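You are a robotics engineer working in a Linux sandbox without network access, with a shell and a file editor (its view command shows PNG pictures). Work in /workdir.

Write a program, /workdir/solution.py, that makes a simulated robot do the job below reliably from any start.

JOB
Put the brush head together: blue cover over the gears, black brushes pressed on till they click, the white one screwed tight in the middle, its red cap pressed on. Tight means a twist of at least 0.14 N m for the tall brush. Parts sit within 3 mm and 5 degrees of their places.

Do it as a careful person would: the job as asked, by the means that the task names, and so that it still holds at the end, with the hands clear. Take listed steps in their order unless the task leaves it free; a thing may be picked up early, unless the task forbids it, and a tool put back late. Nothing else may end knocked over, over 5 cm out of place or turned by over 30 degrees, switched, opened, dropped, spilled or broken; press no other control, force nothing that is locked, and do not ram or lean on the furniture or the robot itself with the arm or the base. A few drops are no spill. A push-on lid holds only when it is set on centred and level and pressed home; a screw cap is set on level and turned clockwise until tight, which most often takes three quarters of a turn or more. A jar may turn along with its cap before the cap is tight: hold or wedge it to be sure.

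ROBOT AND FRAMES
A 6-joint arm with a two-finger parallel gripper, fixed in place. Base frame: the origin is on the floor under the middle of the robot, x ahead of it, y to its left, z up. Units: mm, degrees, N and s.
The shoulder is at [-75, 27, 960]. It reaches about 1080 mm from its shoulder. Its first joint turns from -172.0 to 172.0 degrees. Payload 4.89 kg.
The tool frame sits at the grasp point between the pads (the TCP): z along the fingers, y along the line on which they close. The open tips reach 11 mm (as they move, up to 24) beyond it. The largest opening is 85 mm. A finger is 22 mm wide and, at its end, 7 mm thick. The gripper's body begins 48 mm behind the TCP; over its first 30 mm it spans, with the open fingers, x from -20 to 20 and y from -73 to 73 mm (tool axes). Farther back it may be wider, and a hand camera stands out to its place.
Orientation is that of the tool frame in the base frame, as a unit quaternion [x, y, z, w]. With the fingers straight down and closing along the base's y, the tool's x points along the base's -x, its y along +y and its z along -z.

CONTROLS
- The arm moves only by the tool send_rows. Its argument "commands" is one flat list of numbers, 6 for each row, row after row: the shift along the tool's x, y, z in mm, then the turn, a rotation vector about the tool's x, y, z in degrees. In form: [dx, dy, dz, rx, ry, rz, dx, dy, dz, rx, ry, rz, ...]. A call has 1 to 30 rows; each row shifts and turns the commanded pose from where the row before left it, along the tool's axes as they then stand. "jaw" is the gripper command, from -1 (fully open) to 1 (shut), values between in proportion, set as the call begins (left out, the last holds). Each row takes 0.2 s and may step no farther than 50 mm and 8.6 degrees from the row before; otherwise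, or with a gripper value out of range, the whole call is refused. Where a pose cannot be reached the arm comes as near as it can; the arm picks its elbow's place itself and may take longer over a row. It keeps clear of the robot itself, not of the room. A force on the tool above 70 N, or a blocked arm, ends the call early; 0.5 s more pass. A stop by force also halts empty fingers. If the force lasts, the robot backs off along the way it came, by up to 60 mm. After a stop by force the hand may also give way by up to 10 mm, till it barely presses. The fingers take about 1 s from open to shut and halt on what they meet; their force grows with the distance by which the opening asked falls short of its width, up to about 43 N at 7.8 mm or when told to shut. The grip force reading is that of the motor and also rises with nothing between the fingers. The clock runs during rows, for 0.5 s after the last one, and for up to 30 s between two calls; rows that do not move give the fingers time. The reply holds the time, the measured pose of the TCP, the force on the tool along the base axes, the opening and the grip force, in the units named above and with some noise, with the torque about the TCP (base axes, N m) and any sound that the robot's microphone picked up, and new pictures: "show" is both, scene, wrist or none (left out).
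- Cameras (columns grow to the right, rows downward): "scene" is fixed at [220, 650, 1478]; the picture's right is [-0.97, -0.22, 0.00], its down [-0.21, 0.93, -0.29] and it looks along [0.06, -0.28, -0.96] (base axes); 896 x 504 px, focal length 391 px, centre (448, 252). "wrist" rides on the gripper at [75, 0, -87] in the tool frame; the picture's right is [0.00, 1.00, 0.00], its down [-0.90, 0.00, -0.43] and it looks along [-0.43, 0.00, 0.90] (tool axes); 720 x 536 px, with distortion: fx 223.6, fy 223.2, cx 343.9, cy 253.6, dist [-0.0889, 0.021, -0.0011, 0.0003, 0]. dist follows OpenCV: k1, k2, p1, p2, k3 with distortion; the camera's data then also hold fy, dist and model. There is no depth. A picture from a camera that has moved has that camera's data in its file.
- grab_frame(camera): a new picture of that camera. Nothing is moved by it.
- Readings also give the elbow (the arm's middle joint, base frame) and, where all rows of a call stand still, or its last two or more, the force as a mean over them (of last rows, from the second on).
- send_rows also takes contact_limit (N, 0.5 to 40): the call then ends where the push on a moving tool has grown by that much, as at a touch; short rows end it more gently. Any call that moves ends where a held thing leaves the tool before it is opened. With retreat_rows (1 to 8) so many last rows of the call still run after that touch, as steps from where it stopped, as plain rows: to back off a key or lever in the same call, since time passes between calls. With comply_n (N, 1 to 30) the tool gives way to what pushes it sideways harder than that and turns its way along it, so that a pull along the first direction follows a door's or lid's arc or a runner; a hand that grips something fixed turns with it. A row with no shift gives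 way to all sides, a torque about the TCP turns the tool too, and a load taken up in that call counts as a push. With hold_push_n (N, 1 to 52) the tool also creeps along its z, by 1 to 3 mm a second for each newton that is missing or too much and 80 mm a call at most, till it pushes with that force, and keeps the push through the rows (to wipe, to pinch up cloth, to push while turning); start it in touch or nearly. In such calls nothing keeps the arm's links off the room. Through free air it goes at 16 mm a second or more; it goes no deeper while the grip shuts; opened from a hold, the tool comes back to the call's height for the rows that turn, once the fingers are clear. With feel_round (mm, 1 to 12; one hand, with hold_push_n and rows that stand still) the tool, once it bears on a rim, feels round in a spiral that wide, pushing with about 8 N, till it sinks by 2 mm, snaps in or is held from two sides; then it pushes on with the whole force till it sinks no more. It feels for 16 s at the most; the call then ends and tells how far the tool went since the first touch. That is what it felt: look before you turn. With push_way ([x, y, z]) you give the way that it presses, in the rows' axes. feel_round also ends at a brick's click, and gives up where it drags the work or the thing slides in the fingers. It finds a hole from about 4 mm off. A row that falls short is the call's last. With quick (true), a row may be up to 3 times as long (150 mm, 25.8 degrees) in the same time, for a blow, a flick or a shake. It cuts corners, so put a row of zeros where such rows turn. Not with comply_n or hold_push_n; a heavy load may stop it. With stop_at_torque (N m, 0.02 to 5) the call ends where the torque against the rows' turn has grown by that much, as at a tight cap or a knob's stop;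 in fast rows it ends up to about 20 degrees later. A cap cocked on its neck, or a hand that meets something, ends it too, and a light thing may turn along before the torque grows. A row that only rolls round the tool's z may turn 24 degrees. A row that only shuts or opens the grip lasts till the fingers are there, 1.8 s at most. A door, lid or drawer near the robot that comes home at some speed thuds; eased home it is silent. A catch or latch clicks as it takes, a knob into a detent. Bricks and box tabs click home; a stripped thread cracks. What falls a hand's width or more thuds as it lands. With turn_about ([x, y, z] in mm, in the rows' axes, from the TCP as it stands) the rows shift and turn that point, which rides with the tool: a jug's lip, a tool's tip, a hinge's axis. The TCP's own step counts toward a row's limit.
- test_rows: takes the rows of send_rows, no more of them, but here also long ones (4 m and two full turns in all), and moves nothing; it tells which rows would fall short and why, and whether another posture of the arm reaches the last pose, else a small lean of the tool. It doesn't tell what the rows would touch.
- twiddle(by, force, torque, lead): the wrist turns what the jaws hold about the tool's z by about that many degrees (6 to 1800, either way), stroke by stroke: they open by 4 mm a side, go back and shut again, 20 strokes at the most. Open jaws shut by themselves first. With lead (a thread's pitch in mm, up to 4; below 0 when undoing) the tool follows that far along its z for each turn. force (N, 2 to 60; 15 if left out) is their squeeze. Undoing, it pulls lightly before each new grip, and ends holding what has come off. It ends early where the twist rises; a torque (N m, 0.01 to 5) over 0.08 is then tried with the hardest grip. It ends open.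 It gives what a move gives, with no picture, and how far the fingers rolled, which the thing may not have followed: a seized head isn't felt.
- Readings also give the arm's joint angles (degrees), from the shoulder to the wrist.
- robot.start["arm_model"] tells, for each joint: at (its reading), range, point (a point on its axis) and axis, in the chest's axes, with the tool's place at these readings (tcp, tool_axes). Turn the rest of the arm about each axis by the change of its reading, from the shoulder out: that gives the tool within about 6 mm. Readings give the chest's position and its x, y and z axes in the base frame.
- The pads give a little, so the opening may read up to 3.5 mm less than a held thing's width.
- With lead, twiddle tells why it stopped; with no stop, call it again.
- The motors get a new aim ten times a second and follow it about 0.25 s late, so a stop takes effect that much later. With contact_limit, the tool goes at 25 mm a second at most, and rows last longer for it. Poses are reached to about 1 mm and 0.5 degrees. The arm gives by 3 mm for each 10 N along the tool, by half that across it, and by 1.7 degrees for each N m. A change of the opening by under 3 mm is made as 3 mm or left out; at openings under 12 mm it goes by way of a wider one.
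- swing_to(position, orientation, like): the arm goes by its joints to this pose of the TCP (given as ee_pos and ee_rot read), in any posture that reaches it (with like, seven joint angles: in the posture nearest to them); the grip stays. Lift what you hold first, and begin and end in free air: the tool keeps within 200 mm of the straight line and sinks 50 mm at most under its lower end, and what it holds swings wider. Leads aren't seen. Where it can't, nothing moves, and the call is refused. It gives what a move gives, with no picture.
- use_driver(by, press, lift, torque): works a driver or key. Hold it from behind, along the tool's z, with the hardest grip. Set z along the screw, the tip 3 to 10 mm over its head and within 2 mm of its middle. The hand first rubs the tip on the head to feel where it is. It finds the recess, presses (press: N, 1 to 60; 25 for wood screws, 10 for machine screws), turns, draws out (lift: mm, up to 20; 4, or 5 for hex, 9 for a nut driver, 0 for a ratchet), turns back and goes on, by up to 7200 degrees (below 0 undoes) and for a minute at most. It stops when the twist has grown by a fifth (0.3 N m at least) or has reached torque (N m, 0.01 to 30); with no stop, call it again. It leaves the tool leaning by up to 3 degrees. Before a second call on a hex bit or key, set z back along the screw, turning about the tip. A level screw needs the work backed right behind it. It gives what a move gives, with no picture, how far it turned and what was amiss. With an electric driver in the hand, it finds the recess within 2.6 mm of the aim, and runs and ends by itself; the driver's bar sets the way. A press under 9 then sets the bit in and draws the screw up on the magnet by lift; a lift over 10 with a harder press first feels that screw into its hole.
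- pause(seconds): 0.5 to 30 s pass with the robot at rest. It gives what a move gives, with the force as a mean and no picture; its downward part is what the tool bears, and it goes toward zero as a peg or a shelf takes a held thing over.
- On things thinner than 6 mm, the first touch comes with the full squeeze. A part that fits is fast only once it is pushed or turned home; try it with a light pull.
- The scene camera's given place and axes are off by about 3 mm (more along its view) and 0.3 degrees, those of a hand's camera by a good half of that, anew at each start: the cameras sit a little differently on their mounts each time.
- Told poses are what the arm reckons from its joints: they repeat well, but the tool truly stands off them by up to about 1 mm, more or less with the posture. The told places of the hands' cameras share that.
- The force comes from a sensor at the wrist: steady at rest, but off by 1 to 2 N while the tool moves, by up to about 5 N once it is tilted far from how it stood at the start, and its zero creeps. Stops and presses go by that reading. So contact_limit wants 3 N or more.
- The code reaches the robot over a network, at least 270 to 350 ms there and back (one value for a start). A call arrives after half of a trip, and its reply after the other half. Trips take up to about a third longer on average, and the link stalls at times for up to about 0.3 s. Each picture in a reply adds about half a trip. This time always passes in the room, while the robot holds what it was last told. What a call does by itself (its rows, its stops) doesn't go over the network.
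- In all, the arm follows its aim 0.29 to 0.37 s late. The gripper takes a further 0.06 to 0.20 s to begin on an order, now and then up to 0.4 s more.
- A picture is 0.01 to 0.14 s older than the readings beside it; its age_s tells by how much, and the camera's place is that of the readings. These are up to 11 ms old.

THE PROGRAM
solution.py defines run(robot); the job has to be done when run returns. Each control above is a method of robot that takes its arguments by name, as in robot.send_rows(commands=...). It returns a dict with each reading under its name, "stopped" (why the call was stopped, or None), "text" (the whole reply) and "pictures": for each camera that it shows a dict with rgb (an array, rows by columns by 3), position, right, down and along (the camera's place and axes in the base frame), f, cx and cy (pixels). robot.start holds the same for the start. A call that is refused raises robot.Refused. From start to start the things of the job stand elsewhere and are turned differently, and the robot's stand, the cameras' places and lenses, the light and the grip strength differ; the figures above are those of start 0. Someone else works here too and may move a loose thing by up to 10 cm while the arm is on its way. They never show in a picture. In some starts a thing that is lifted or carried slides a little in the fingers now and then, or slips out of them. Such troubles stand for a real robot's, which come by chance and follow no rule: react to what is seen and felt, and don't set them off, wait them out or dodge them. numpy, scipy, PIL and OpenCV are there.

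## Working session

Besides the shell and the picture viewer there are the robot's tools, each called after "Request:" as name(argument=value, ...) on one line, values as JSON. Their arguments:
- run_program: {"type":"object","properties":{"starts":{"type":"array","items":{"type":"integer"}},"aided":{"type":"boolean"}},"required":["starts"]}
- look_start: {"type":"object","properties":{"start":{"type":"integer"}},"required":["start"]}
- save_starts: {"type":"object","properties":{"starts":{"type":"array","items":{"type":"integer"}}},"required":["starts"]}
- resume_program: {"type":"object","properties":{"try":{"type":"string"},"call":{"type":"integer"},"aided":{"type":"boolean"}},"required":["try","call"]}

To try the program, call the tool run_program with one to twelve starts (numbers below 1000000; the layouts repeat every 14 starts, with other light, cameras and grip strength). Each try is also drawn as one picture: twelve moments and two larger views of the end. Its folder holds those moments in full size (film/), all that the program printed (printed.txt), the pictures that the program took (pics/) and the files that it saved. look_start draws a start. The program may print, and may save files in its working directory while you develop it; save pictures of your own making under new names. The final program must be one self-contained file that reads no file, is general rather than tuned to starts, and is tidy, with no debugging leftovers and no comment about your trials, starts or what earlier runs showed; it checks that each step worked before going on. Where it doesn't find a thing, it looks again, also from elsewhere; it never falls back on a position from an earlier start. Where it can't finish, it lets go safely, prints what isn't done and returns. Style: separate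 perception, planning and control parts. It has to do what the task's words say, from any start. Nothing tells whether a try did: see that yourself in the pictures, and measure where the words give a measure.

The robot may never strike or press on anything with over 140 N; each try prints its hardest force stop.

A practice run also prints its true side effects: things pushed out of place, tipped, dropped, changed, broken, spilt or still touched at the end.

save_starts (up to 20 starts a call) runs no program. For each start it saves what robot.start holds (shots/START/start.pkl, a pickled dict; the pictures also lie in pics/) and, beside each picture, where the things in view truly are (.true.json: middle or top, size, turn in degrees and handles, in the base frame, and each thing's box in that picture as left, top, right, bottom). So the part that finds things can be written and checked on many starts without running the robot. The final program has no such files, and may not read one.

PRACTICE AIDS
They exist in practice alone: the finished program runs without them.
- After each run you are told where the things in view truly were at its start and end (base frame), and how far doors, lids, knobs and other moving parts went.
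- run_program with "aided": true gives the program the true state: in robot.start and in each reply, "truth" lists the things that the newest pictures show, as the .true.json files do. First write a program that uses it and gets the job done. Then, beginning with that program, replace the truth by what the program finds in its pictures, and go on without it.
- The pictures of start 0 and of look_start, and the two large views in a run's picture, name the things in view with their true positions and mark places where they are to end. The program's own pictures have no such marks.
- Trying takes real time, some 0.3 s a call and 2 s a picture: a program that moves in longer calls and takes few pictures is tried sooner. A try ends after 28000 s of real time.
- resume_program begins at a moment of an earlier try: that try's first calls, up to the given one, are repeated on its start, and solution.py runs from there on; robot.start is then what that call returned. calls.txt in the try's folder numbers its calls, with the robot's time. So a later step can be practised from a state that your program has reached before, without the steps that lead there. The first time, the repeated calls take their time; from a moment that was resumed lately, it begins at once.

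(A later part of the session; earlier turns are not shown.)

Request:
run_program(starts=[0,2,3,4,5,6,7,8,9,10,11,13], aided=true)

```text
start 0: the program ran to its end; ended at 21 s after 15 calls; force stops 0; side effects: none; picture: runs/010_start0/film.png
truly, at the start (base frame, mm): brush drive middle [372.0, 692.0, 786.0], turned -179.0 degrees; gear cover middle [450.0, 956.0, 775.0], turned 77.0 degrees; short brush middle [583.0, 684.0, 777.0], turned -1.0 degrees; short brush middle [381.0, 441.0, 785.0], turned -152.0 degrees; short brush middle [331.0, 528.0, 777.0], turned -125.0 degrees; short brush middle [606.0, 353.0, 777.0], turned -106.0 degrees; tall brush middle [337.0, 356.0, 782.0], turned 129.0 degrees; bumper cap middle [495.0, 600.0, 767.0], turned -113.0 degrees
truly, at the end (base frame, mm): brush drive middle [372.0, 692.0, 786.0], turned -179.0 degrees; gear cover middle [450.0, 956.0, 775.0], turned 77.0 degrees; short brush middle [583.0, 684.0, 777.0], turned -1.0 degrees; short brush middle [381.0, 441.0, 785.0], turned -152.0 degrees; short brush middle [331.0, 528.0, 777.0], turned -125.0 degrees; short brush middle [606.0, 353.0, 777.0], turned -106.0 degrees; tall brush middle [337.0, 356.0, 782.0], turned 129.0 degrees; bumper cap middle [495.0, 600.0, 767.0], turned -113.0 degrees; brush head cover board middle [532.0, 920.0, 758.0], turned -91.0 degrees; water glass middle [820.0, 854.0, 903.0], turned -178.0 degrees; water glass middle [821.0, 946.0, 903.0], turned -178.0 degrees

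start 2: the program ran to its end; ended at 21 s after 15 calls; force stops 0; side effects: none; picture: runs/010_start2/film.png
truly, at the start (base frame, mm): brush drive middle [480.0, 660.0, 786.0], turned -90.0 degrees; gear cover middle [412.0, 919.0, 778.0], turned -90.0 degrees; short brush middle [542.0, 509.0, 785.0], turned -139.0 degrees; short brush middle [486.0, 341.0, 784.0], turned -16.0 degrees; short brush middle [340.0, 567.0, 777.0], turned 90.0 degrees; short brush middle [631.0, 344.0, 777.0], turned 42.0 degrees; tall brush middle [332.0, 488.0, 782.0], turned 108.0 degrees; bumper cap middle [445.0, 487.0, 770.0], turned -37.0 degrees; cutlery burnisher power switch middle [830.0, 59.0, 935.0], turned to 90.0 degrees (shut 0.0, open 90.0)
truly, at the end (base frame, mm): brush drive middle [480.0, 660.0, 786.0], turned -90.0 degrees; gear cover middle [412.0, 919.0, 778.0], turned -90.0 degrees; short brush middle [542.0, 509.0, 785.0], turned -139.0 degrees; short brush middle [486.0, 341.0, 784.0], turned -16.0 degrees; short brush middle [340.0, 567.0, 777.0], turned 90.0 degrees; short brush middle [631.0, 344.0, 777.0], turned 42.0 degrees; tall brush middle [332.0, 488.0, 782.0], turned 108.0 degrees; bumper cap middle [445.0, 487.0, 770.0], turned -37.0 degrees; brush head cover board middle [470.0, 870.0, 758.0], turned -90.0 degrees; water glass middle [820.0, 804.0, 903.0], turned -178.0 degrees; water glass middle [821.0, 896.0, 903.0], turned -178.0 degrees
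truly, parts that move: cutlery burnisher power switch turns from 0 (shut) to 90 (open) degrees: 90 at the start, 90 to 90 on the way, 90 at the end

start 3: the program ran to its end; ended at 22 s after 15 calls; force stops 0; side effects: none; picture: runs/010_start3/film.png
truly, at the start (base frame, mm): brush drive middle [504.0, 673.0, 786.0], turned -85.0 degrees; gear cover middle [445.0, 948.0, 779.0], turned -49.0 degrees; short brush middle [394.0, 342.0, 785.0], turned -54.0 degrees; short brush middle [501.0, 316.0, 832.0], turned 123.0 degrees; short brush middle [341.0, 545.0, 777.0], turned 95.0 degrees; short brush middle [637.0, 240.0, 777.0], turned -51.0 degrees; tall brush middle [652.0, 482.0, 778.0], turned -20.0 degrees; bumper cap middle [473.0, 217.0, 762.0], turned 90.0 degrees; cutlery burnisher power switch middle [830.0, 59.0, 935.0], turned to 90.0 degrees (shut 0.0, open 90.0)
truly, at the end (base frame, mm): brush drive middle [504.0, 673.0, 786.0], turned -85.0 degrees; gear cover middle [445.0, 948.0, 779.0], turned -49.0 degrees; short brush middle [394.0, 342.0, 785.0], turned -54.0 degrees; short brush middle [501.0, 316.0, 832.0], turned 123.0 degrees; short brush middle [341.0, 545.0, 777.0], turned 95.0 degrees; short brush middle [637.0, 240.0, 777.0], turned -51.0 degrees; tall brush middle [652.0, 482.0, 778.0], turned -20.0 degrees; bumper cap middle [473.0, 217.0, 762.0], turned 90.0 degrees; brush head cover board middle [471.0, 893.0, 758.0], turned -96.0 degrees; water glass middle [820.0, 804.0, 903.0], turned -178.0 degrees; water glass middle [821.0, 896.0, 903.0], turned -178.0 degrees
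truly, parts that move: cutlery burnisher power switch turns from 0 (shut) to 90 (open) degrees: 90 at the start, 90 to 90 on the way, 90 at the end

start 4: the program ran to its end; ended at 19 s after 15 calls; force stops 0; side effects: none; picture: runs/010_start4/film.png
truly, at the start (base frame, mm): brush drive middle [574.0, 592.0, 786.0], turned 86.0 degrees; gear cover middle [512.0, 840.0, 776.0], turned -85.0 degrees; short brush middle [529.0, 418.0, 785.0], turned 51.0 degrees; short brush middle [431.0, 308.0, 777.0], turned 85.0 degrees; short brush middle [537.0, 341.0, 832.0], turned 84.0 degrees; short brush middle [772.0, 259.0, 776.0], turned -176.0 degrees; tall brush middle [550.0, 261.0, 786.0], turned 146.0 degrees; bumper cap middle [449.0, 544.0, 762.0], turned 164.0 degrees
truly, at the end (base frame, mm): brush drive middle [574.0, 592.0, 786.0], turned 86.0 degrees; gear cover middle [512.0, 840.0, 776.0], turned -85.0 degrees; short brush middle [529.0, 418.0, 785.0], turned 51.0 degrees; short brush middle [431.0, 308.0, 777.0], turned 85.0 degrees; short brush middle [772.0, 259.0, 776.0], turned -176.0 degrees; bumper cap middle [449.0, 544.0, 762.0], turned 164.0 degrees; brush head cover board middle [570.0, 820.0, 758.0], turned -90.0 degrees

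start 5: the program ran to its end; ended at 22 s after 15 calls; force stops 0; side effects: none; picture: runs/010_start5/film.png
truly, at the start (base frame, mm): brush drive middle [543.0, 613.0, 786.0], turned 18.0 degrees; gear cover middle [415.0, 847.0, 774.0], turned -175.0 degrees; short brush middle [598.0, 396.0, 777.0], turned 164.0 degrees; short brush middle [334.0, 559.0, 777.0], turned 165.0 degrees; short brush middle [347.0, 375.0, 777.0], turned -59.0 degrees; short brush middle [600.0, 276.0, 780.0], turned 54.0 degrees; tall brush middle [482.0, 368.0, 786.0], turned -26.0 degrees; bumper cap middle [378.0, 275.0, 768.0], turned -174.0 degrees; brush head brush board middle [470.0, 365.0, 762.0], turned -90.0 degrees
truly, at the end (base frame, mm): brush drive middle [543.0, 613.0, 786.0], turned 18.0 degrees; gear cover middle [415.0, 847.0, 774.0], turned -175.0 degrees; short brush middle [598.0, 396.0, 777.0], turned 164.0 degrees; short brush middle [334.0, 559.0, 777.0], turned 165.0 degrees; short brush middle [347.0, 375.0, 777.0], turned -59.0 degrees; short brush middle [600.0, 276.0, 780.0], turned 54.0 degrees; tall brush middle [482.0, 368.0, 786.0], turned -26.0 degrees; bumper cap middle [378.0, 275.0, 768.0], turned -174.0 degrees; brush head cover board middle [514.0, 860.0, 758.0], turned -73.0 degrees; water glass middle [821.0, 846.0, 903.0], turned -178.0 degrees; water glass middle [820.0, 754.0, 903.0], turned -178.0 degrees

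start 6: the program ran to its end; ended at 20 s after 15 calls; force stops 0; side effects: none; picture: runs/010_start6/film.png
truly, at the start (base frame, mm): brush drive middle [520.0, 672.0, 786.0], turned 8.0 degrees; gear cover middle [431.0, 943.0, 779.0], turned -134.0 degrees; short brush middle [374.0, 417.0, 785.0], turned -34.0 degrees; short brush middle [596.0, 462.0, 777.0], turned -71.0 degrees; short brush middle [386.0, 591.0, 776.0], turned 70.0 degrees; short brush middle [555.0, 241.0, 777.0], turned 22.0 degrees; tall brush middle [477.0, 453.0, 856.0], turned 158.0 degrees; bumper cap middle [334.0, 666.0, 762.0], turned 19.0 degrees; brush head brush board middle [454.0, 423.0, 762.0], turned -90.0 degrees
truly, at the end (base frame, mm): brush drive middle [520.0, 672.0, 786.0], turned 8.0 degrees; gear cover middle [431.0, 943.0, 779.0], turned -134.0 degrees; short brush middle [374.0, 417.0, 785.0], turned -34.0 degrees; tall brush middle [477.0, 453.0, 856.0], turned 158.0 degrees; brush head cover board middle [466.0, 906.0, 758.0], turned -90.0 degrees; water glass middle [820.0, 804.0, 903.0], turned -178.0 degrees; water glass middle [821.0, 896.0, 903.0], turned -178.0 degrees

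start 7: the program ran to its end; ended at 23 s after 15 calls; force stops 0; side effects: none; picture: runs/010_start7/film.png
truly, at the start (base frame, mm): brush drive middle [498.0, 607.0, 786.0], turned -80.0 degrees; gear cover middle [425.0, 867.0, 778.0], turned -4.0 degrees; short brush middle [477.0, 361.0, 784.0], turned -150.0 degrees; short brush middle [390.0, 210.0, 780.0], turned 26.0 degrees; short brush middle [611.0, 287.0, 777.0], turned 166.0 degrees; short brush middle [315.0, 285.0, 777.0], turned -152.0 degrees; tall brush middle [603.0, 446.0, 782.0], turned 66.0 degrees; bumper cap middle [558.0, 199.0, 762.0], turned -108.0 degrees; cutlery burnisher lid middle [980.0, 242.0, 1107.0], turned to -0.0 degrees (shut 0.0, open 83.0); brush head brush board middle [470.0, 365.0, 762.0], turned -90.0 degrees
truly, at the end (base frame, mm): brush drive middle [498.0, 607.0, 786.0], turned -80.0 degrees; gear cover middle [425.0, 867.0, 778.0], turned -4.0 degrees; short brush middle [477.0, 361.0, 784.0], turned -150.0 degrees; short brush middle [390.0, 210.0, 780.0], turned 26.0 degrees; short brush middle [315.0, 285.0, 777.0], turned -153.0 degrees; tall brush middle [605.0, 450.0, 782.0], turned 66.0 degrees; brush head cover board middle [493.0, 877.0, 758.0], turned -70.0 degrees; water glass middle [821.0, 846.0, 903.0], turned -178.0 degrees; water glass middle [820.0, 754.0, 903.0], turned -178.0 degrees
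truly, parts that move: cutlery burnisher lid turns from 0 (shut) to 83 (open) degrees: -0 at the start, -0 to -0 on the way, -0 at the end

start 8: the program ran to its end; ended at 20 s after 15 calls; force stops 0; side effects: none; picture: runs/010_start8/film.png
truly, at the start (base frame, mm): brush drive middle [630.0, 610.0, 786.0], turned -90.0 degrees; gear cover middle [651.0, 827.0, 779.0], turned 51.0 degrees; short brush middle [495.0, 513.0, 777.0], turned -82.0 degrees; short brush middle [746.0, 450.0, 777.0], turned -50.0 degrees; short brush middle [538.0, 390.0, 785.0], turned 115.0 degrees; short brush middle [507.0, 313.0, 781.0], turned 178.0 degrees; tall brush middle [694.0, 365.0, 786.0], turned -178.0 degrees; bumper cap middle [608.0, 168.0, 762.0], turned 87.0 degrees
truly, at the end (base frame, mm): brush drive middle [630.0, 610.0, 786.0], turned -90.0 degrees; gear cover middle [651.0, 827.0, 779.0], turned 51.0 degrees; short brush middle [495.0, 513.0, 777.0], turned -82.0 degrees; short brush middle [538.0, 390.0, 785.0], turned 115.0 degrees; short brush middle [507.0, 313.0, 781.0], turned 178.0 degrees; brush head cover board middle [605.0, 821.0, 758.0], turned -91.0 degrees

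start 9: the program ran to its end; ended at 20 s after 15 calls; force stops 0; side effects: none; picture: runs/010_start9/film.png
truly, at the start (base frame, mm): brush drive middle [442.0, 676.0, 786.0], turned -88.0 degrees; gear cover middle [364.0, 972.0, 776.0], turned 176.0 degrees; short brush middle [555.0, 214.0, 777.0], turned 96.0 degrees; short brush middle [595.0, 493.0, 777.0], turned -138.0 degrees; short brush middle [485.0, 480.0, 832.0], turned -99.0 degrees; short brush middle [466.0, 171.0, 777.0], turned -122.0 degrees; tall brush middle [357.0, 391.0, 786.0], turned 64.0 degrees; bumper cap middle [322.0, 320.0, 768.0], turned -130.0 degrees; brush head brush board middle [429.0, 403.0, 762.0], turned -99.0 degrees
truly, at the end (base frame, mm): brush drive middle [442.0, 676.0, 786.0], turned -88.0 degrees; gear cover middle [364.0, 972.0, 776.0], turned 176.0 degrees; short brush middle [555.0, 214.0, 777.0], turned 96.0 degrees; short brush middle [595.0, 493.0, 777.0], turned -138.0 degrees; short brush middle [485.0, 480.0, 832.0], turned -99.0 degrees; short brush middle [466.0, 171.0, 777.0], turned -122.0 degrees; tall brush middle [357.0, 391.0, 786.0], turned 64.0 degrees; bumper cap middle [322.0, 320.0, 768.0], turned -130.0 degrees; brush head cover board middle [406.0, 890.0, 758.0], turned -82.0 degrees; water glass middle [820.0, 804.0, 903.0], turned -178.0 degrees; water glass middle [821.0, 896.0, 903.0], turned -178.0 degrees
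truly, parts that move: cutlery burnisher power switch turns from 0 (shut) to 90 (open) degrees: 90 at the start, 90 to 90 on the way, 90 at the end

start 10: the program ran to its end; ended at 21 s after 15 calls; force stops 0; side effects: none; picture: runs/010_start10/film.png
truly, at the start (base frame, mm): brush drive middle [580.0, 660.0, 786.0], turned -90.0 degrees; gear cover middle [528.0, 849.0, 776.0], turned 98.0 degrees; short brush middle [458.0, 541.0, 778.0], turned 112.0 degrees; short brush middle [430.0, 394.0, 777.0], turned 27.0 degrees; short brush middle [407.0, 625.0, 777.0], turned -118.0 degrees; short brush middle [698.0, 311.0, 776.0], turned 48.0 degrees; tall brush middle [741.0, 486.0, 778.0], turned -146.0 degrees; bumper cap middle [488.0, 238.0, 762.0], turned -136.0 degrees
truly, at the end (base frame, mm): brush drive middle [580.0, 660.0, 786.0], turned -90.0 degrees; gear cover middle [528.0, 849.0, 776.0], turned 98.0 degrees; short brush middle [458.0, 541.0, 778.0], turned 112.0 degrees; short brush middle [430.0, 394.0, 777.0], turned 27.0 degrees; short brush middle [698.0, 311.0, 776.0], turned 48.0 degrees; brush head cover board middle [611.0, 862.0, 758.0], turned -95.0 degrees

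start 11: the program ran to its end; ended at 20 s after 15 calls; force stops 0; side effects: none; picture: runs/010_start11/film.png
truly, at the start (base frame, mm): brush drive middle [580.0, 610.0, 786.0], turned -90.0 degrees; gear cover middle [596.0, 904.0, 776.0], turned -84.0 degrees; short brush middle [556.0, 435.0, 785.0], turned -60.0 degrees; short brush middle [536.0, 251.0, 785.0], turned 102.0 degrees; short brush middle [710.0, 504.0, 777.0], turned -6.0 degrees; short brush middle [644.0, 248.0, 784.0], turned 148.0 degrees; tall brush middle [437.0, 484.0, 778.0], turned 62.0 degrees; bumper cap middle [463.0, 373.0, 762.0], turned -6.0 degrees; brush head brush board middle [570.0, 365.0, 762.0], turned -90.0 degrees
truly, at the end (base frame, mm): gear cover middle [596.0, 904.0, 776.0], turned -84.0 degrees; short brush middle [556.0, 435.0, 785.0], turned -60.0 degrees; tall brush middle [437.0, 484.0, 778.0], turned 62.0 degrees; bumper cap middle [463.0, 373.0, 762.0], turned -6.0 degrees; brush head cover board middle [570.0, 820.0, 758.0], turned -90.0 degrees

start 13: the program ran to its end; ended at 21 s after 15 calls; force stops 0; side effects: none; picture: runs/010_start13/film.png
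truly, at the start (base frame, mm): brush drive middle [644.0, 703.0, 786.0], turned -95.0 degrees; gear cover middle [464.0, 918.0, 777.0], turned 175.0 degrees; short brush middle [652.0, 247.0, 777.0], turned -177.0 degrees; short brush middle [728.0, 435.0, 776.0], turned -113.0 degrees; short brush middle [493.0, 717.0, 777.0], turned 81.0 degrees; short brush middle [521.0, 283.0, 777.0], turned 92.0 degrees; tall brush middle [436.0, 482.0, 778.0], turned -32.0 degrees; bumper cap middle [725.0, 536.0, 762.0], turned 12.0 degrees; brush head brush board middle [570.0, 465.0, 762.0], turned -90.0 degrees
truly, at the end (base frame, mm): brush drive middle [644.0, 703.0, 786.0], turned -95.0 degrees; gear cover middle [464.0, 918.0, 777.0], turned 175.0 degrees; short brush middle [652.0, 247.0, 777.0], turned -177.0 degrees; short brush middle [728.0, 435.0, 776.0], turned -113.0 degrees; short brush middle [493.0, 717.0, 777.0], turned 81.0 degrees; short brush middle [521.0, 283.0, 777.0], turned 92.0 degrees; tall brush middle [436.0, 482.0, 778.0], turned -32.0 degrees; bumper cap middle [725.0, 536.0, 762.0], turned 12.0 degrees; brush head cover board middle [535.0, 907.0, 758.0], turned -93.0 degrees
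```

```bash
cd /workdir; ls; ls dev runs; cat dev/base0.py; cat dev/cam0.py; cat dev/exp0.py; cat dev/pk.py; cat solution.py | tail -30
```

```text
dev
pics
runs
shots
show_truth.py
solution.py
start0
dev:
base0.py
cam0.py
exp0.py
mont.py
pk.py

runs:
003_start3
004_start1
005_start1
006_start1
007_start1
008_start1
009_start1
010_start0
010_start10
010_start11
010_start13
010_start2
010_start3
010_start4
010_start5
010_start6
010_start7
010_start8
010_start9
import numpy as np, cv2, pickle, time
from scipy.spatial.transform import Rotation as Rot
Z=np.array([0,0,1.])
def unit(v):
    v=np.asarray(v,float); return v/np.linalg.norm(v)
def rot(axis,deg): return Rot.from_rotvec(unit(axis)*np.radians(deg)).as_matrix()
def fk(q):
    q1,q2,q3,q4,q5,q6=np.radians(q)
    er=np.array([np.cos(q1),np.sin(q1),0]); et=np.array([-np.sin(q1),np.cos(q1),0])
    b=np.array([60,0,960.])
    el=b+425*(np.sin(q2)*er+np.cos(q2)*Z)
    w1=el+392*(np.sin(q2+q3)*er+np.cos(q2+q3)*Z)
    ph=q2+q3-q4
    d=np.cos(ph)*er-np.sin(ph)*Z
    n=np.cross(et,d)
    w3=w1+134*et+100*d
    z=np.sin(q5)*n+np.cos(q5)*et
    x0=-d; y0=np.cross(z,x0)
    x=np.cos(q6)*x0+np.sin(q6)*y0
    return w3+242.1*z,np.column_stack([x,np.cross(z,x),z])
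def ik(p,R):
    z=R[:,2]; w=p-242.1*z-np.array([60,0,960.])
    rho=np.hypot(w[0],w[1])
    q1=np.arctan2(w[1],w[0])-np.arcsin(134/rho)
    er=np.array([np.cos(q1),np.sin(q1),0]); et=np.array([-np.sin(q1),np.cos(q1),0])
    q5=np.arccos(z@et)
    d=unit(np.cross(z,et))
    ph=np.arctan2(-d[2],d@er)
    w1=w-100*d; r,h=w1@er,w1[2]
    c=(r*r+h*h-425**2-392**2)/(2*425*392)
    if abs(c)>1: return None
    q3=np.arccos(c); q2=np.arctan2(r,h)-np.arctan2(392*np.sin(q3),425+392*c)
    x0=-d; y0=np.cross(z,x0)
    return np.degrees([q1,q2,q3,q2+q3-ph,q5,np.arctan2(R[:,0]@y0,R[:,0]@x0)])
def frame(z,x):
    z=unit(z); x=unit(np.asarray(x,float)-z*(np.asarray(x,float)@z)); return np.column_stack([x,np.cross(z,x),z])
class Arm:
    def __init__(s,robot):
        s.r=robot; s.take(robot.start); s.log=[]
    def take(s,o):
        s.o=o; s.p=np.array(o['ee_pos'],float); s.R=Rot.from_quat(o['ee_rot']).as_matrix()
        s.q=np.delete(np.array(o['joint angles'],float),2); return o
    def rows(s,poses):
        p,R=s.p,s.R; out=[]
        for p2,R2 in poses:
            out.append(np.r_[R.T@(p2-p),np.degrees(Rot.from_matrix(R.T@R2).as_rotvec())]); p,R=p2,R2
        return out
    def send(s,rows,**k):
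        for i in range(0,len(rows),30):
            o=s.take(s.r.send_rows(commands=[float(v) for v in np.ravel(rows[i:i+30])],**k))
            if o['stopped']: print('STOP',o['stopped']); break
        return o
    def line(s,p,R=None,step=40,still=0,**k):
        p=np.array(p,float); R=s.R if R is None else R
        rv=Rot.from_matrix(s.R.T@R).as_rotvec()
        n=int(max(np.linalg.norm(p-s.p)/step,np.degrees(np.linalg.norm(rv))/8))+1
        return s.send(s.rows([(s.p+(p-s.p)*t,s.R@Rot.from_rotvec(rv*t).as_matrix()) for t in np.arange(1,n+1)/n])+[np.zeros(6)]*still,**k)
    def joint(s,p,R,**k):
        q=ik(np.array(p,float),R); q0=ik(s.p,s.R); q0[5]+=360*round((s.q[5]-q0[5])/360)
        n=2
        while True:
            rows=s.rows([fk(q0+(q-q0)*t) for t in np.arange(1,n+1)/n]); a=np.array(rows)
            if np.linalg.norm(a[:,:3],axis=1).max()<48 and np.linalg.norm(a[:,3:],axis=1).max()<8.4: break
            n+=1
        return s.send(rows,**k)
    def snap(s,name,cam='wrist'):
        o=s.r.grab_frame(camera=cam); pic=o['pictures'][cam]
        pickle.dump(dict(pic=pic,p=s.p,R=s.R,truth=o.get('truth'),keys=list(o.keys())),open(name+'.pkl','wb'))
        return pic
def look(target,dist,az,el):
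    "camera at azimuth az, elevation el from target; tool placed with the camera on the outer/lower side"
    a,e=np.radians([az,el]); v=np.array([np.cos(a)*np.cos(e),np.sin(a)*np.cos(e),np.sin(e)])
    h=np.array([np.cos(a),np.sin(a),0]); y=np.cross(h,Z)
    C=frame(-v,h*np.sin(e)-Z*np.cos(e))
    R=C@rot([0,1,0],25.5+18)
    return np.array(target)+dist*v-R@np.array([75,0,-87.]),R
def look(target,dist,az,el,x=None):
    a,e=np.radians([az,el]); v=np.array([np.cos(a)*np.cos(e),np.sin(a)*np.cos(e),np.sin(e)])
    R=frame(-v,np.array([np.cos(a),np.sin(a),0])*np.sin(e)-Z*np.cos(e) if x is None else x)
    return np.array(target)+dist*v-R@np.array([75,0,-87.]),R
import numpy as np, cv2, json, pickle
class Cam:
    def __init__(s,pic):
        s.rgb=pic['rgb']; s.C=np.array(pic['position'],float)
        M=np.array([pic['right'],pic['down'],pic['along']],float); u,_,v=np.linalg.svd(M); s.M=u@v
        s.fx=pic['f']; s.fy=pic.get('fy',s.fx); s.cx=pic['cx']; s.cy=pic['cy']; s.d=np.array(pic.get('dist',[0]*5),float)
    def project(s,P):
        c=(np.asarray(P,float)-s.C)@s.M.T; z=np.maximum(c[...,2],1e-3); x=c[...,0]/z; y=c[...,1]/z
        k1,k2,p1,p2,k3=s.d; r=x*x+y*y; g=1+r*(k1+r*(k2+r*k3))
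        return np.stack([s.cx+s.fx*(x*g+2*p1*x*y+p2*(r+2*x*x)),s.cy+s.fy*(y*g+p1*(r+2*y*y)+2*p2*x*y)],-1)
    def ray(s,uv):
        K=np.array([[s.fx,0,s.cx],[0,s.fy,s.cy],[0,0,1]])
        n=cv2.undistortPointsIter(np.array(uv,float).reshape(-1,1,2),K,s.d,None,None,(3,40,1e-9)).reshape(-1,2)
        d=np.c_[n,np.ones(len(n))]@s.M; return d/np.linalg.norm(d,axis=1)[:,None]
    def at_z(s,uv,z):
        d=s.ray(uv); return s.C+d*((z-s.C[2])/d[:,2])[:,None]
    def ortho(s,o,ex,ey,w,h,res):
        a,b=np.meshgrid(np.arange(-w,w+1e-6,res),np.arange(-h,h+1e-6,res))
        uv=s.project(np.array(o)+a[...,None]*np.array(ex)+b[...,None]*np.array(ey)).astype(np.float32)
        return cv2.remap(s.rgb,uv[...,0],uv[...,1],cv2.INTER_CUBIC)
def load(f):
    p=json.load(open(f[:-4]+'.json')); p['rgb']=cv2.imread(f)[...,::-1].copy(); return Cam(p)
def tri(obs):
    A=np.zeros((3,3)); b=np.zeros(3)
    for c,uv in obs:
        d=c.ray(uv)[0]; N=np.eye(3)-np.outer(d,d); A+=N; b+=N@c.C
    P=np.linalg.solve(A,b); return P,[np.round(c.project(P)-uv,1) for c,uv in obs]
def grid(im,w,h,res,step=10):
    im=np.ascontiguousarray(im[...,::-1])
    for a in np.arange(-(w//step)*step,w+1,step):
        x=int(round((a+w)/res)); cv2.line(im,(x,0),(x,8),(0,0,255)); cv2.putText(im,str(int(a)),(x-10,20),0,0.35,(0,0,255))
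        for b in np.arange(-(h//step)*step,h+1,step): cv2.circle(im,(x,int(round((b+h)/res))),1,(0,0,255),-1)
    for b in np.arange(-(h//step)*step,h+1,step): cv2.putText(im,str(int(b)),(2,int((b+h)/res)+4),0,0.35,(0,0,255))
    return im
def jaw(mm): return float(np.clip(1-2*mm/85,-1,1))
def short(o,tag=''):
    t=[l for l in o['text'].split('\n') if not l.startswith(('ee_rot','elbow','chest','joint'))]
    print(tag,'|',' ; '.join(t),'| stopped',o['stopped'])
def truth(A,robot,names):
    o=robot.grab_frame(camera='scene')
    for t in o.get('truth',[]):
        if t['name'] in names: print('   T',t['name'],t['centre'],t['yaw'],t['tilt'],t['foot_top_z'])
def stub_grasp(c,u,n,top,beta):
    b=np.radians(beta); z=-(np.cos(b)*u+np.sin(b)*n); x=-np.sin(b)*u+np.cos(b)*n
    corner=np.array(c)+(top+2)*u+3*n
    return corner-11*x-24.5*z,frame(z,x)
def cover_step(A,robot):
    h0,h1,h2,h3=np.array([[525,916.5,769.8],[486.4,869.5,779],[571.5,877.5,771.6],[563.2,962.5,760]])
    ex=unit([0.9919,0.0932,-0.0863]); n=unit([0.0725,0.1418,0.9872]); ey=np.cross(n,ex); C=np.column_stack([ex,ey,n])
    th=np.radians(38); z=-n*np.cos(th)+ey*np.sin(th); x=ey*np.cos(th)+n*np.sin(th)
    R=frame(z,x); p=h0-60*ex+2.5*n-7*ey+11*x-24*z
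    print(p,ik(p,R),ik(p-60*z,R),ik(p+60*Z,R))
    A.joint(p-60*z+60*Z,R,jaw=jaw(45)); A.line(p-50*z,R,still=2); A.snap('c0')
    short(A.line(p,R,step=10,contact_limit=8),'down'); short(A.send([np.zeros(6)]*2,jaw=1),'shut')
    g=(A.R.T@(h0-A.p),A.R.T@C); A.snap('c1')
    short(A.line(p+100*Z,R,step=15,still=3),'lift'); A.snap('c2'); truth(A,robot,['gear cover'])
    T=np.eye(3); R=T@g[1].T; p=np.array([552.7,631.6,788])-R@g[0]
    print(p,ik(p,R))
    A.joint(p+100*Z,R); short(A.line(p+45*Z,R,still=3),'above'); A.snap('c3'); truth(A,robot,['gear cover'])
    short(A.line(p-8*Z,R,step=4,contact_limit=8),'place'); print(A.p-p); A.snap('c4'); truth(A,robot,['gear cover','brush drive'])
    short(A.send([np.zeros(6)]*3,jaw=jaw(45)),'open'); A.line(A.p-50*R[:,2]+60*Z,R,still=2); A.snap('c5'); truth(A,robot,['gear cover','brush drive'])
def brush_step(A,robot,c,u,top,length,spindle,az,tag,force=10):
    c=np.array(c,float); u=unit(u); p,R=stub_grasp(c,u,unit(Z-u*u[2]),top,45); z=R[:,2]
    print(p,ik(p,R))
    A.joint(p-60*z+120*Z,R,jaw=jaw(45)); A.line(p-50*z,R,still=2); A.snap(tag+'0')
    short(A.line(p,R,step=10,contact_limit=8),'down'); short(A.send([np.zeros(6)]*2,jaw=1),'shut'); A.snap(tag+'1')
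    short(A.line(p+220*Z,R,step=20,still=3),'lift'); A.snap(tag+'2')
    p,R=stub_grasp(np.array(spindle)+length/2*Z,Z,unit(az),top,45); print(p,ik(p,R))
    A.joint(p+150*Z,R); short(A.line(p+8*Z,R,still=3),'above'); A.snap(tag+'3'); truth(A,robot,['short brush','tall brush'])
    short(A.line(p-45*Z,R,step=4,contact_limit=force),'place'); print(A.p-p); A.snap(tag+'4'); truth(A,robot,['short brush','tall brush','brush drive'])
    short(A.send([np.zeros(6)]*3,jaw=jaw(45)),'open'); A.line(A.p-50*R[:,2]+60*Z,R,still=2); A.snap(tag+'5'); truth(A,robot,['short brush','tall brush','brush drive'])
import sys,pickle,cv2,numpy as np
out=sys.argv[1]; d=sys.argv[2]; ims=[]
for n in sys.argv[3:]:
    i=np.ascontiguousarray(pickle.load(open(f'{d}/{n}.pkl','rb'))['pic']['rgb'][:400,60:660,::-1]); cv2.putText(i,n,(4,16),0,0.6,(0,255,255),2); ims.append(i)
while len(ims)%3: ims.append(ims[0]*0)
cv2.imwrite(out,np.vstack([np.hstack(ims[i:i+3]) for i in range(0,len(ims),3)]))
        n=int(max(np.linalg.norm(p-s.p)/step,np.degrees(np.linalg.norm(rv))/8))+1
        return s.send(s.rows([(s.p+(p-s.p)*t,s.R@Rot.from_rotvec(rv*t).as_matrix()) for t in np.arange(1,n+1)/n])+[np.zeros(6)]*still,**k)
    def joint(s,p,R,**k):
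        q=ik(np.array(p,float),R); q0=ik(s.p,s.R); q0[5]+=360*round((s.q[5]-q0[5])/360)
        n=2
        while True:
            rows=s.rows([fk(q0+(q-q0)*t) for t in np.arange(1,n+1)/n]); a=np.array(rows)
            if np.linalg.norm(a[:,:3],axis=1).max()<48 and np.linalg.norm(a[:,3:],axis=1).max()<8.4: break
            n+=1
        return s.send(rows,**k)
    def snap(s,name,cam='wrist'):
        o=s.r.grab_frame(camera=cam); pic=o['pictures'][cam]
        pickle.dump(dict(pic=pic,p=s.p,R=s.R,truth=o.get('truth'),keys=list(o.keys())),open(name+'.pkl','wb'))
        return pic
def look(target,dist,az,el):
    "camera at azimuth az, elevation el from target; tool placed with the camera on the outer/lower side"
    a,e=np.radians([az,el]); v=np.array([np.cos(a)*np.cos(e),np.sin(a)*np.cos(e),np.sin(e)])
    h=np.array([np.cos(a),np.sin(a),0]); y=np.cross(h,Z)
    C=frame(-v,h*np.sin(e)-Z*np.cos(e))
    R=C@rot([0,1,0],25.5+18)
    return np.array(target)+dist*v-R@np.array([75,0,-87.]),R
def look(target,dist,az,el,x=None):
    a,e=np.radians([az,el]); v=np.array([np.cos(a)*np.cos(e),np.sin(a)*np.cos(e),np.sin(e)])
    R=frame(-v,np.array([np.cos(a),np.sin(a),0])*np.sin(e)-Z*np.cos(e) if x is None else x)
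    return np.array(target)+dist*v-R@np.array([75,0,-87.]),R
def run(robot):
    A=Arm(robot)
    for k,(c,t) in enumerate([((520,170,1100),0),((520,330,1100),0),((520,490,1100),0),((510,620,1100),10),((480,740,1090),25)]):
        R=rot([1,0,0],t)@frame(-Z,[0,-1,0]); p=np.array(c)-R@np.array([75,0,-87.])
        A.joint(p,R); A.send([np.zeros(6)]*2); A.snap('s%d'%k)
```

```bash
cd /workdir; cat shots/0/pics/*wrist*.true.json | head -120; cat show_truth.py; ls shots/0 shots/0/pics
```

```text
{"time_s": 0.0, "things": [{"name": "brush drive", "centre": [372.0, 692.0, 786.0], "size": [164.0, 164.0, 72.0], "yaw": -179.0, "tilt": 0, "foot_top_z": [750.0, 822.0], "box": [382, 308, 442, 369]}, {"name": "gear cover", "centre": [450.0, 956.0, 775.0], "size": [156.0, 156.0, 24.0], "yaw": 77.0, "tilt": 7, "foot_top_z": [750.0, 801.0], "box": [486, 324, 546, 358]}, {"name": "short brush", "centre": [583.0, 684.0, 777.0], "size": [54.0, 54.0, 148.0], "yaw": -1.0, "tilt": 90, "foot_top_z": [750.0, 804.0], "box": [392, 371, 416, 408]}, {"name": "short brush", "centre": [381.0, 441.0, 785.0], "size": [54.0, 54.0, 148.0], "yaw": -152.0, "tilt": 100, "foot_top_z": [745.0, 824.0], "box": [299, 317, 331, 372]}, {"name": "short brush", "centre": [331.0, 528.0, 777.0], "size": [54.0, 54.0, 148.0], "yaw": -125.0, "tilt": 90, "foot_top_z": [740.0, 814.0], "box": [331, 304, 376, 350]}, {"name": "short brush", "centre": [606.0, 353.0, 777.0], "size": [54.0, 54.0, 148.0], "yaw": -106.0, "tilt": 90, "foot_top_z": [750.0, 804.0], "box": [265, 383, 316, 406]}, {"name": "tall brush", "centre": [337.0, 356.0, 782.0], "size": [56.0, 56.0, 196.0], "yaw": 129.0, "tilt": 94, "foot_top_z": [736.0, 827.0], "box": [262, 305, 308, 361]}, {"name": "bumper cap", "centre": [495.0, 600.0, 767.0], "size": [30.0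, 30.0, 24.0], "yaw": -113.0, "tilt": 22, "foot_top_z": [748.0, 785.0], "box": [370, 362, 383, 376]}]}import json,pickle,sys,numpy as np
for s in sys.argv[1:]:
    d=pickle.load(open(f'shots/{s}/start.pkl','rb'))
    th={}
    for c in ('scene','wrist'):
        for t in json.load(open(f'shots/{s}/pics/000_{c}.true.json'))['things']:
            th[(t['name'],tuple(t['centre']))]=t
    print('==',s,d['ee_pos'],d['ee_rot'],np.round(d['pictures']['scene']['position']),np.round(d['pictures']['scene']['along'],2))
    for t in th.values(): print('   ',t['name'],t['centre'],t.get('size'),t.get('yaw'),t.get('tilt'),t.get('foot_top_z'),{k:v for k,v in t.items() if k not in('name','centre','size','yaw','tilt','foot_top_z','box')})
shots/0:
pics
start.pkl

shots/0/pics:
000_scene.json
000_scene.png
000_scene.true.json
000_wrist.json
000_wrist.png
000_wrist.true.json
```

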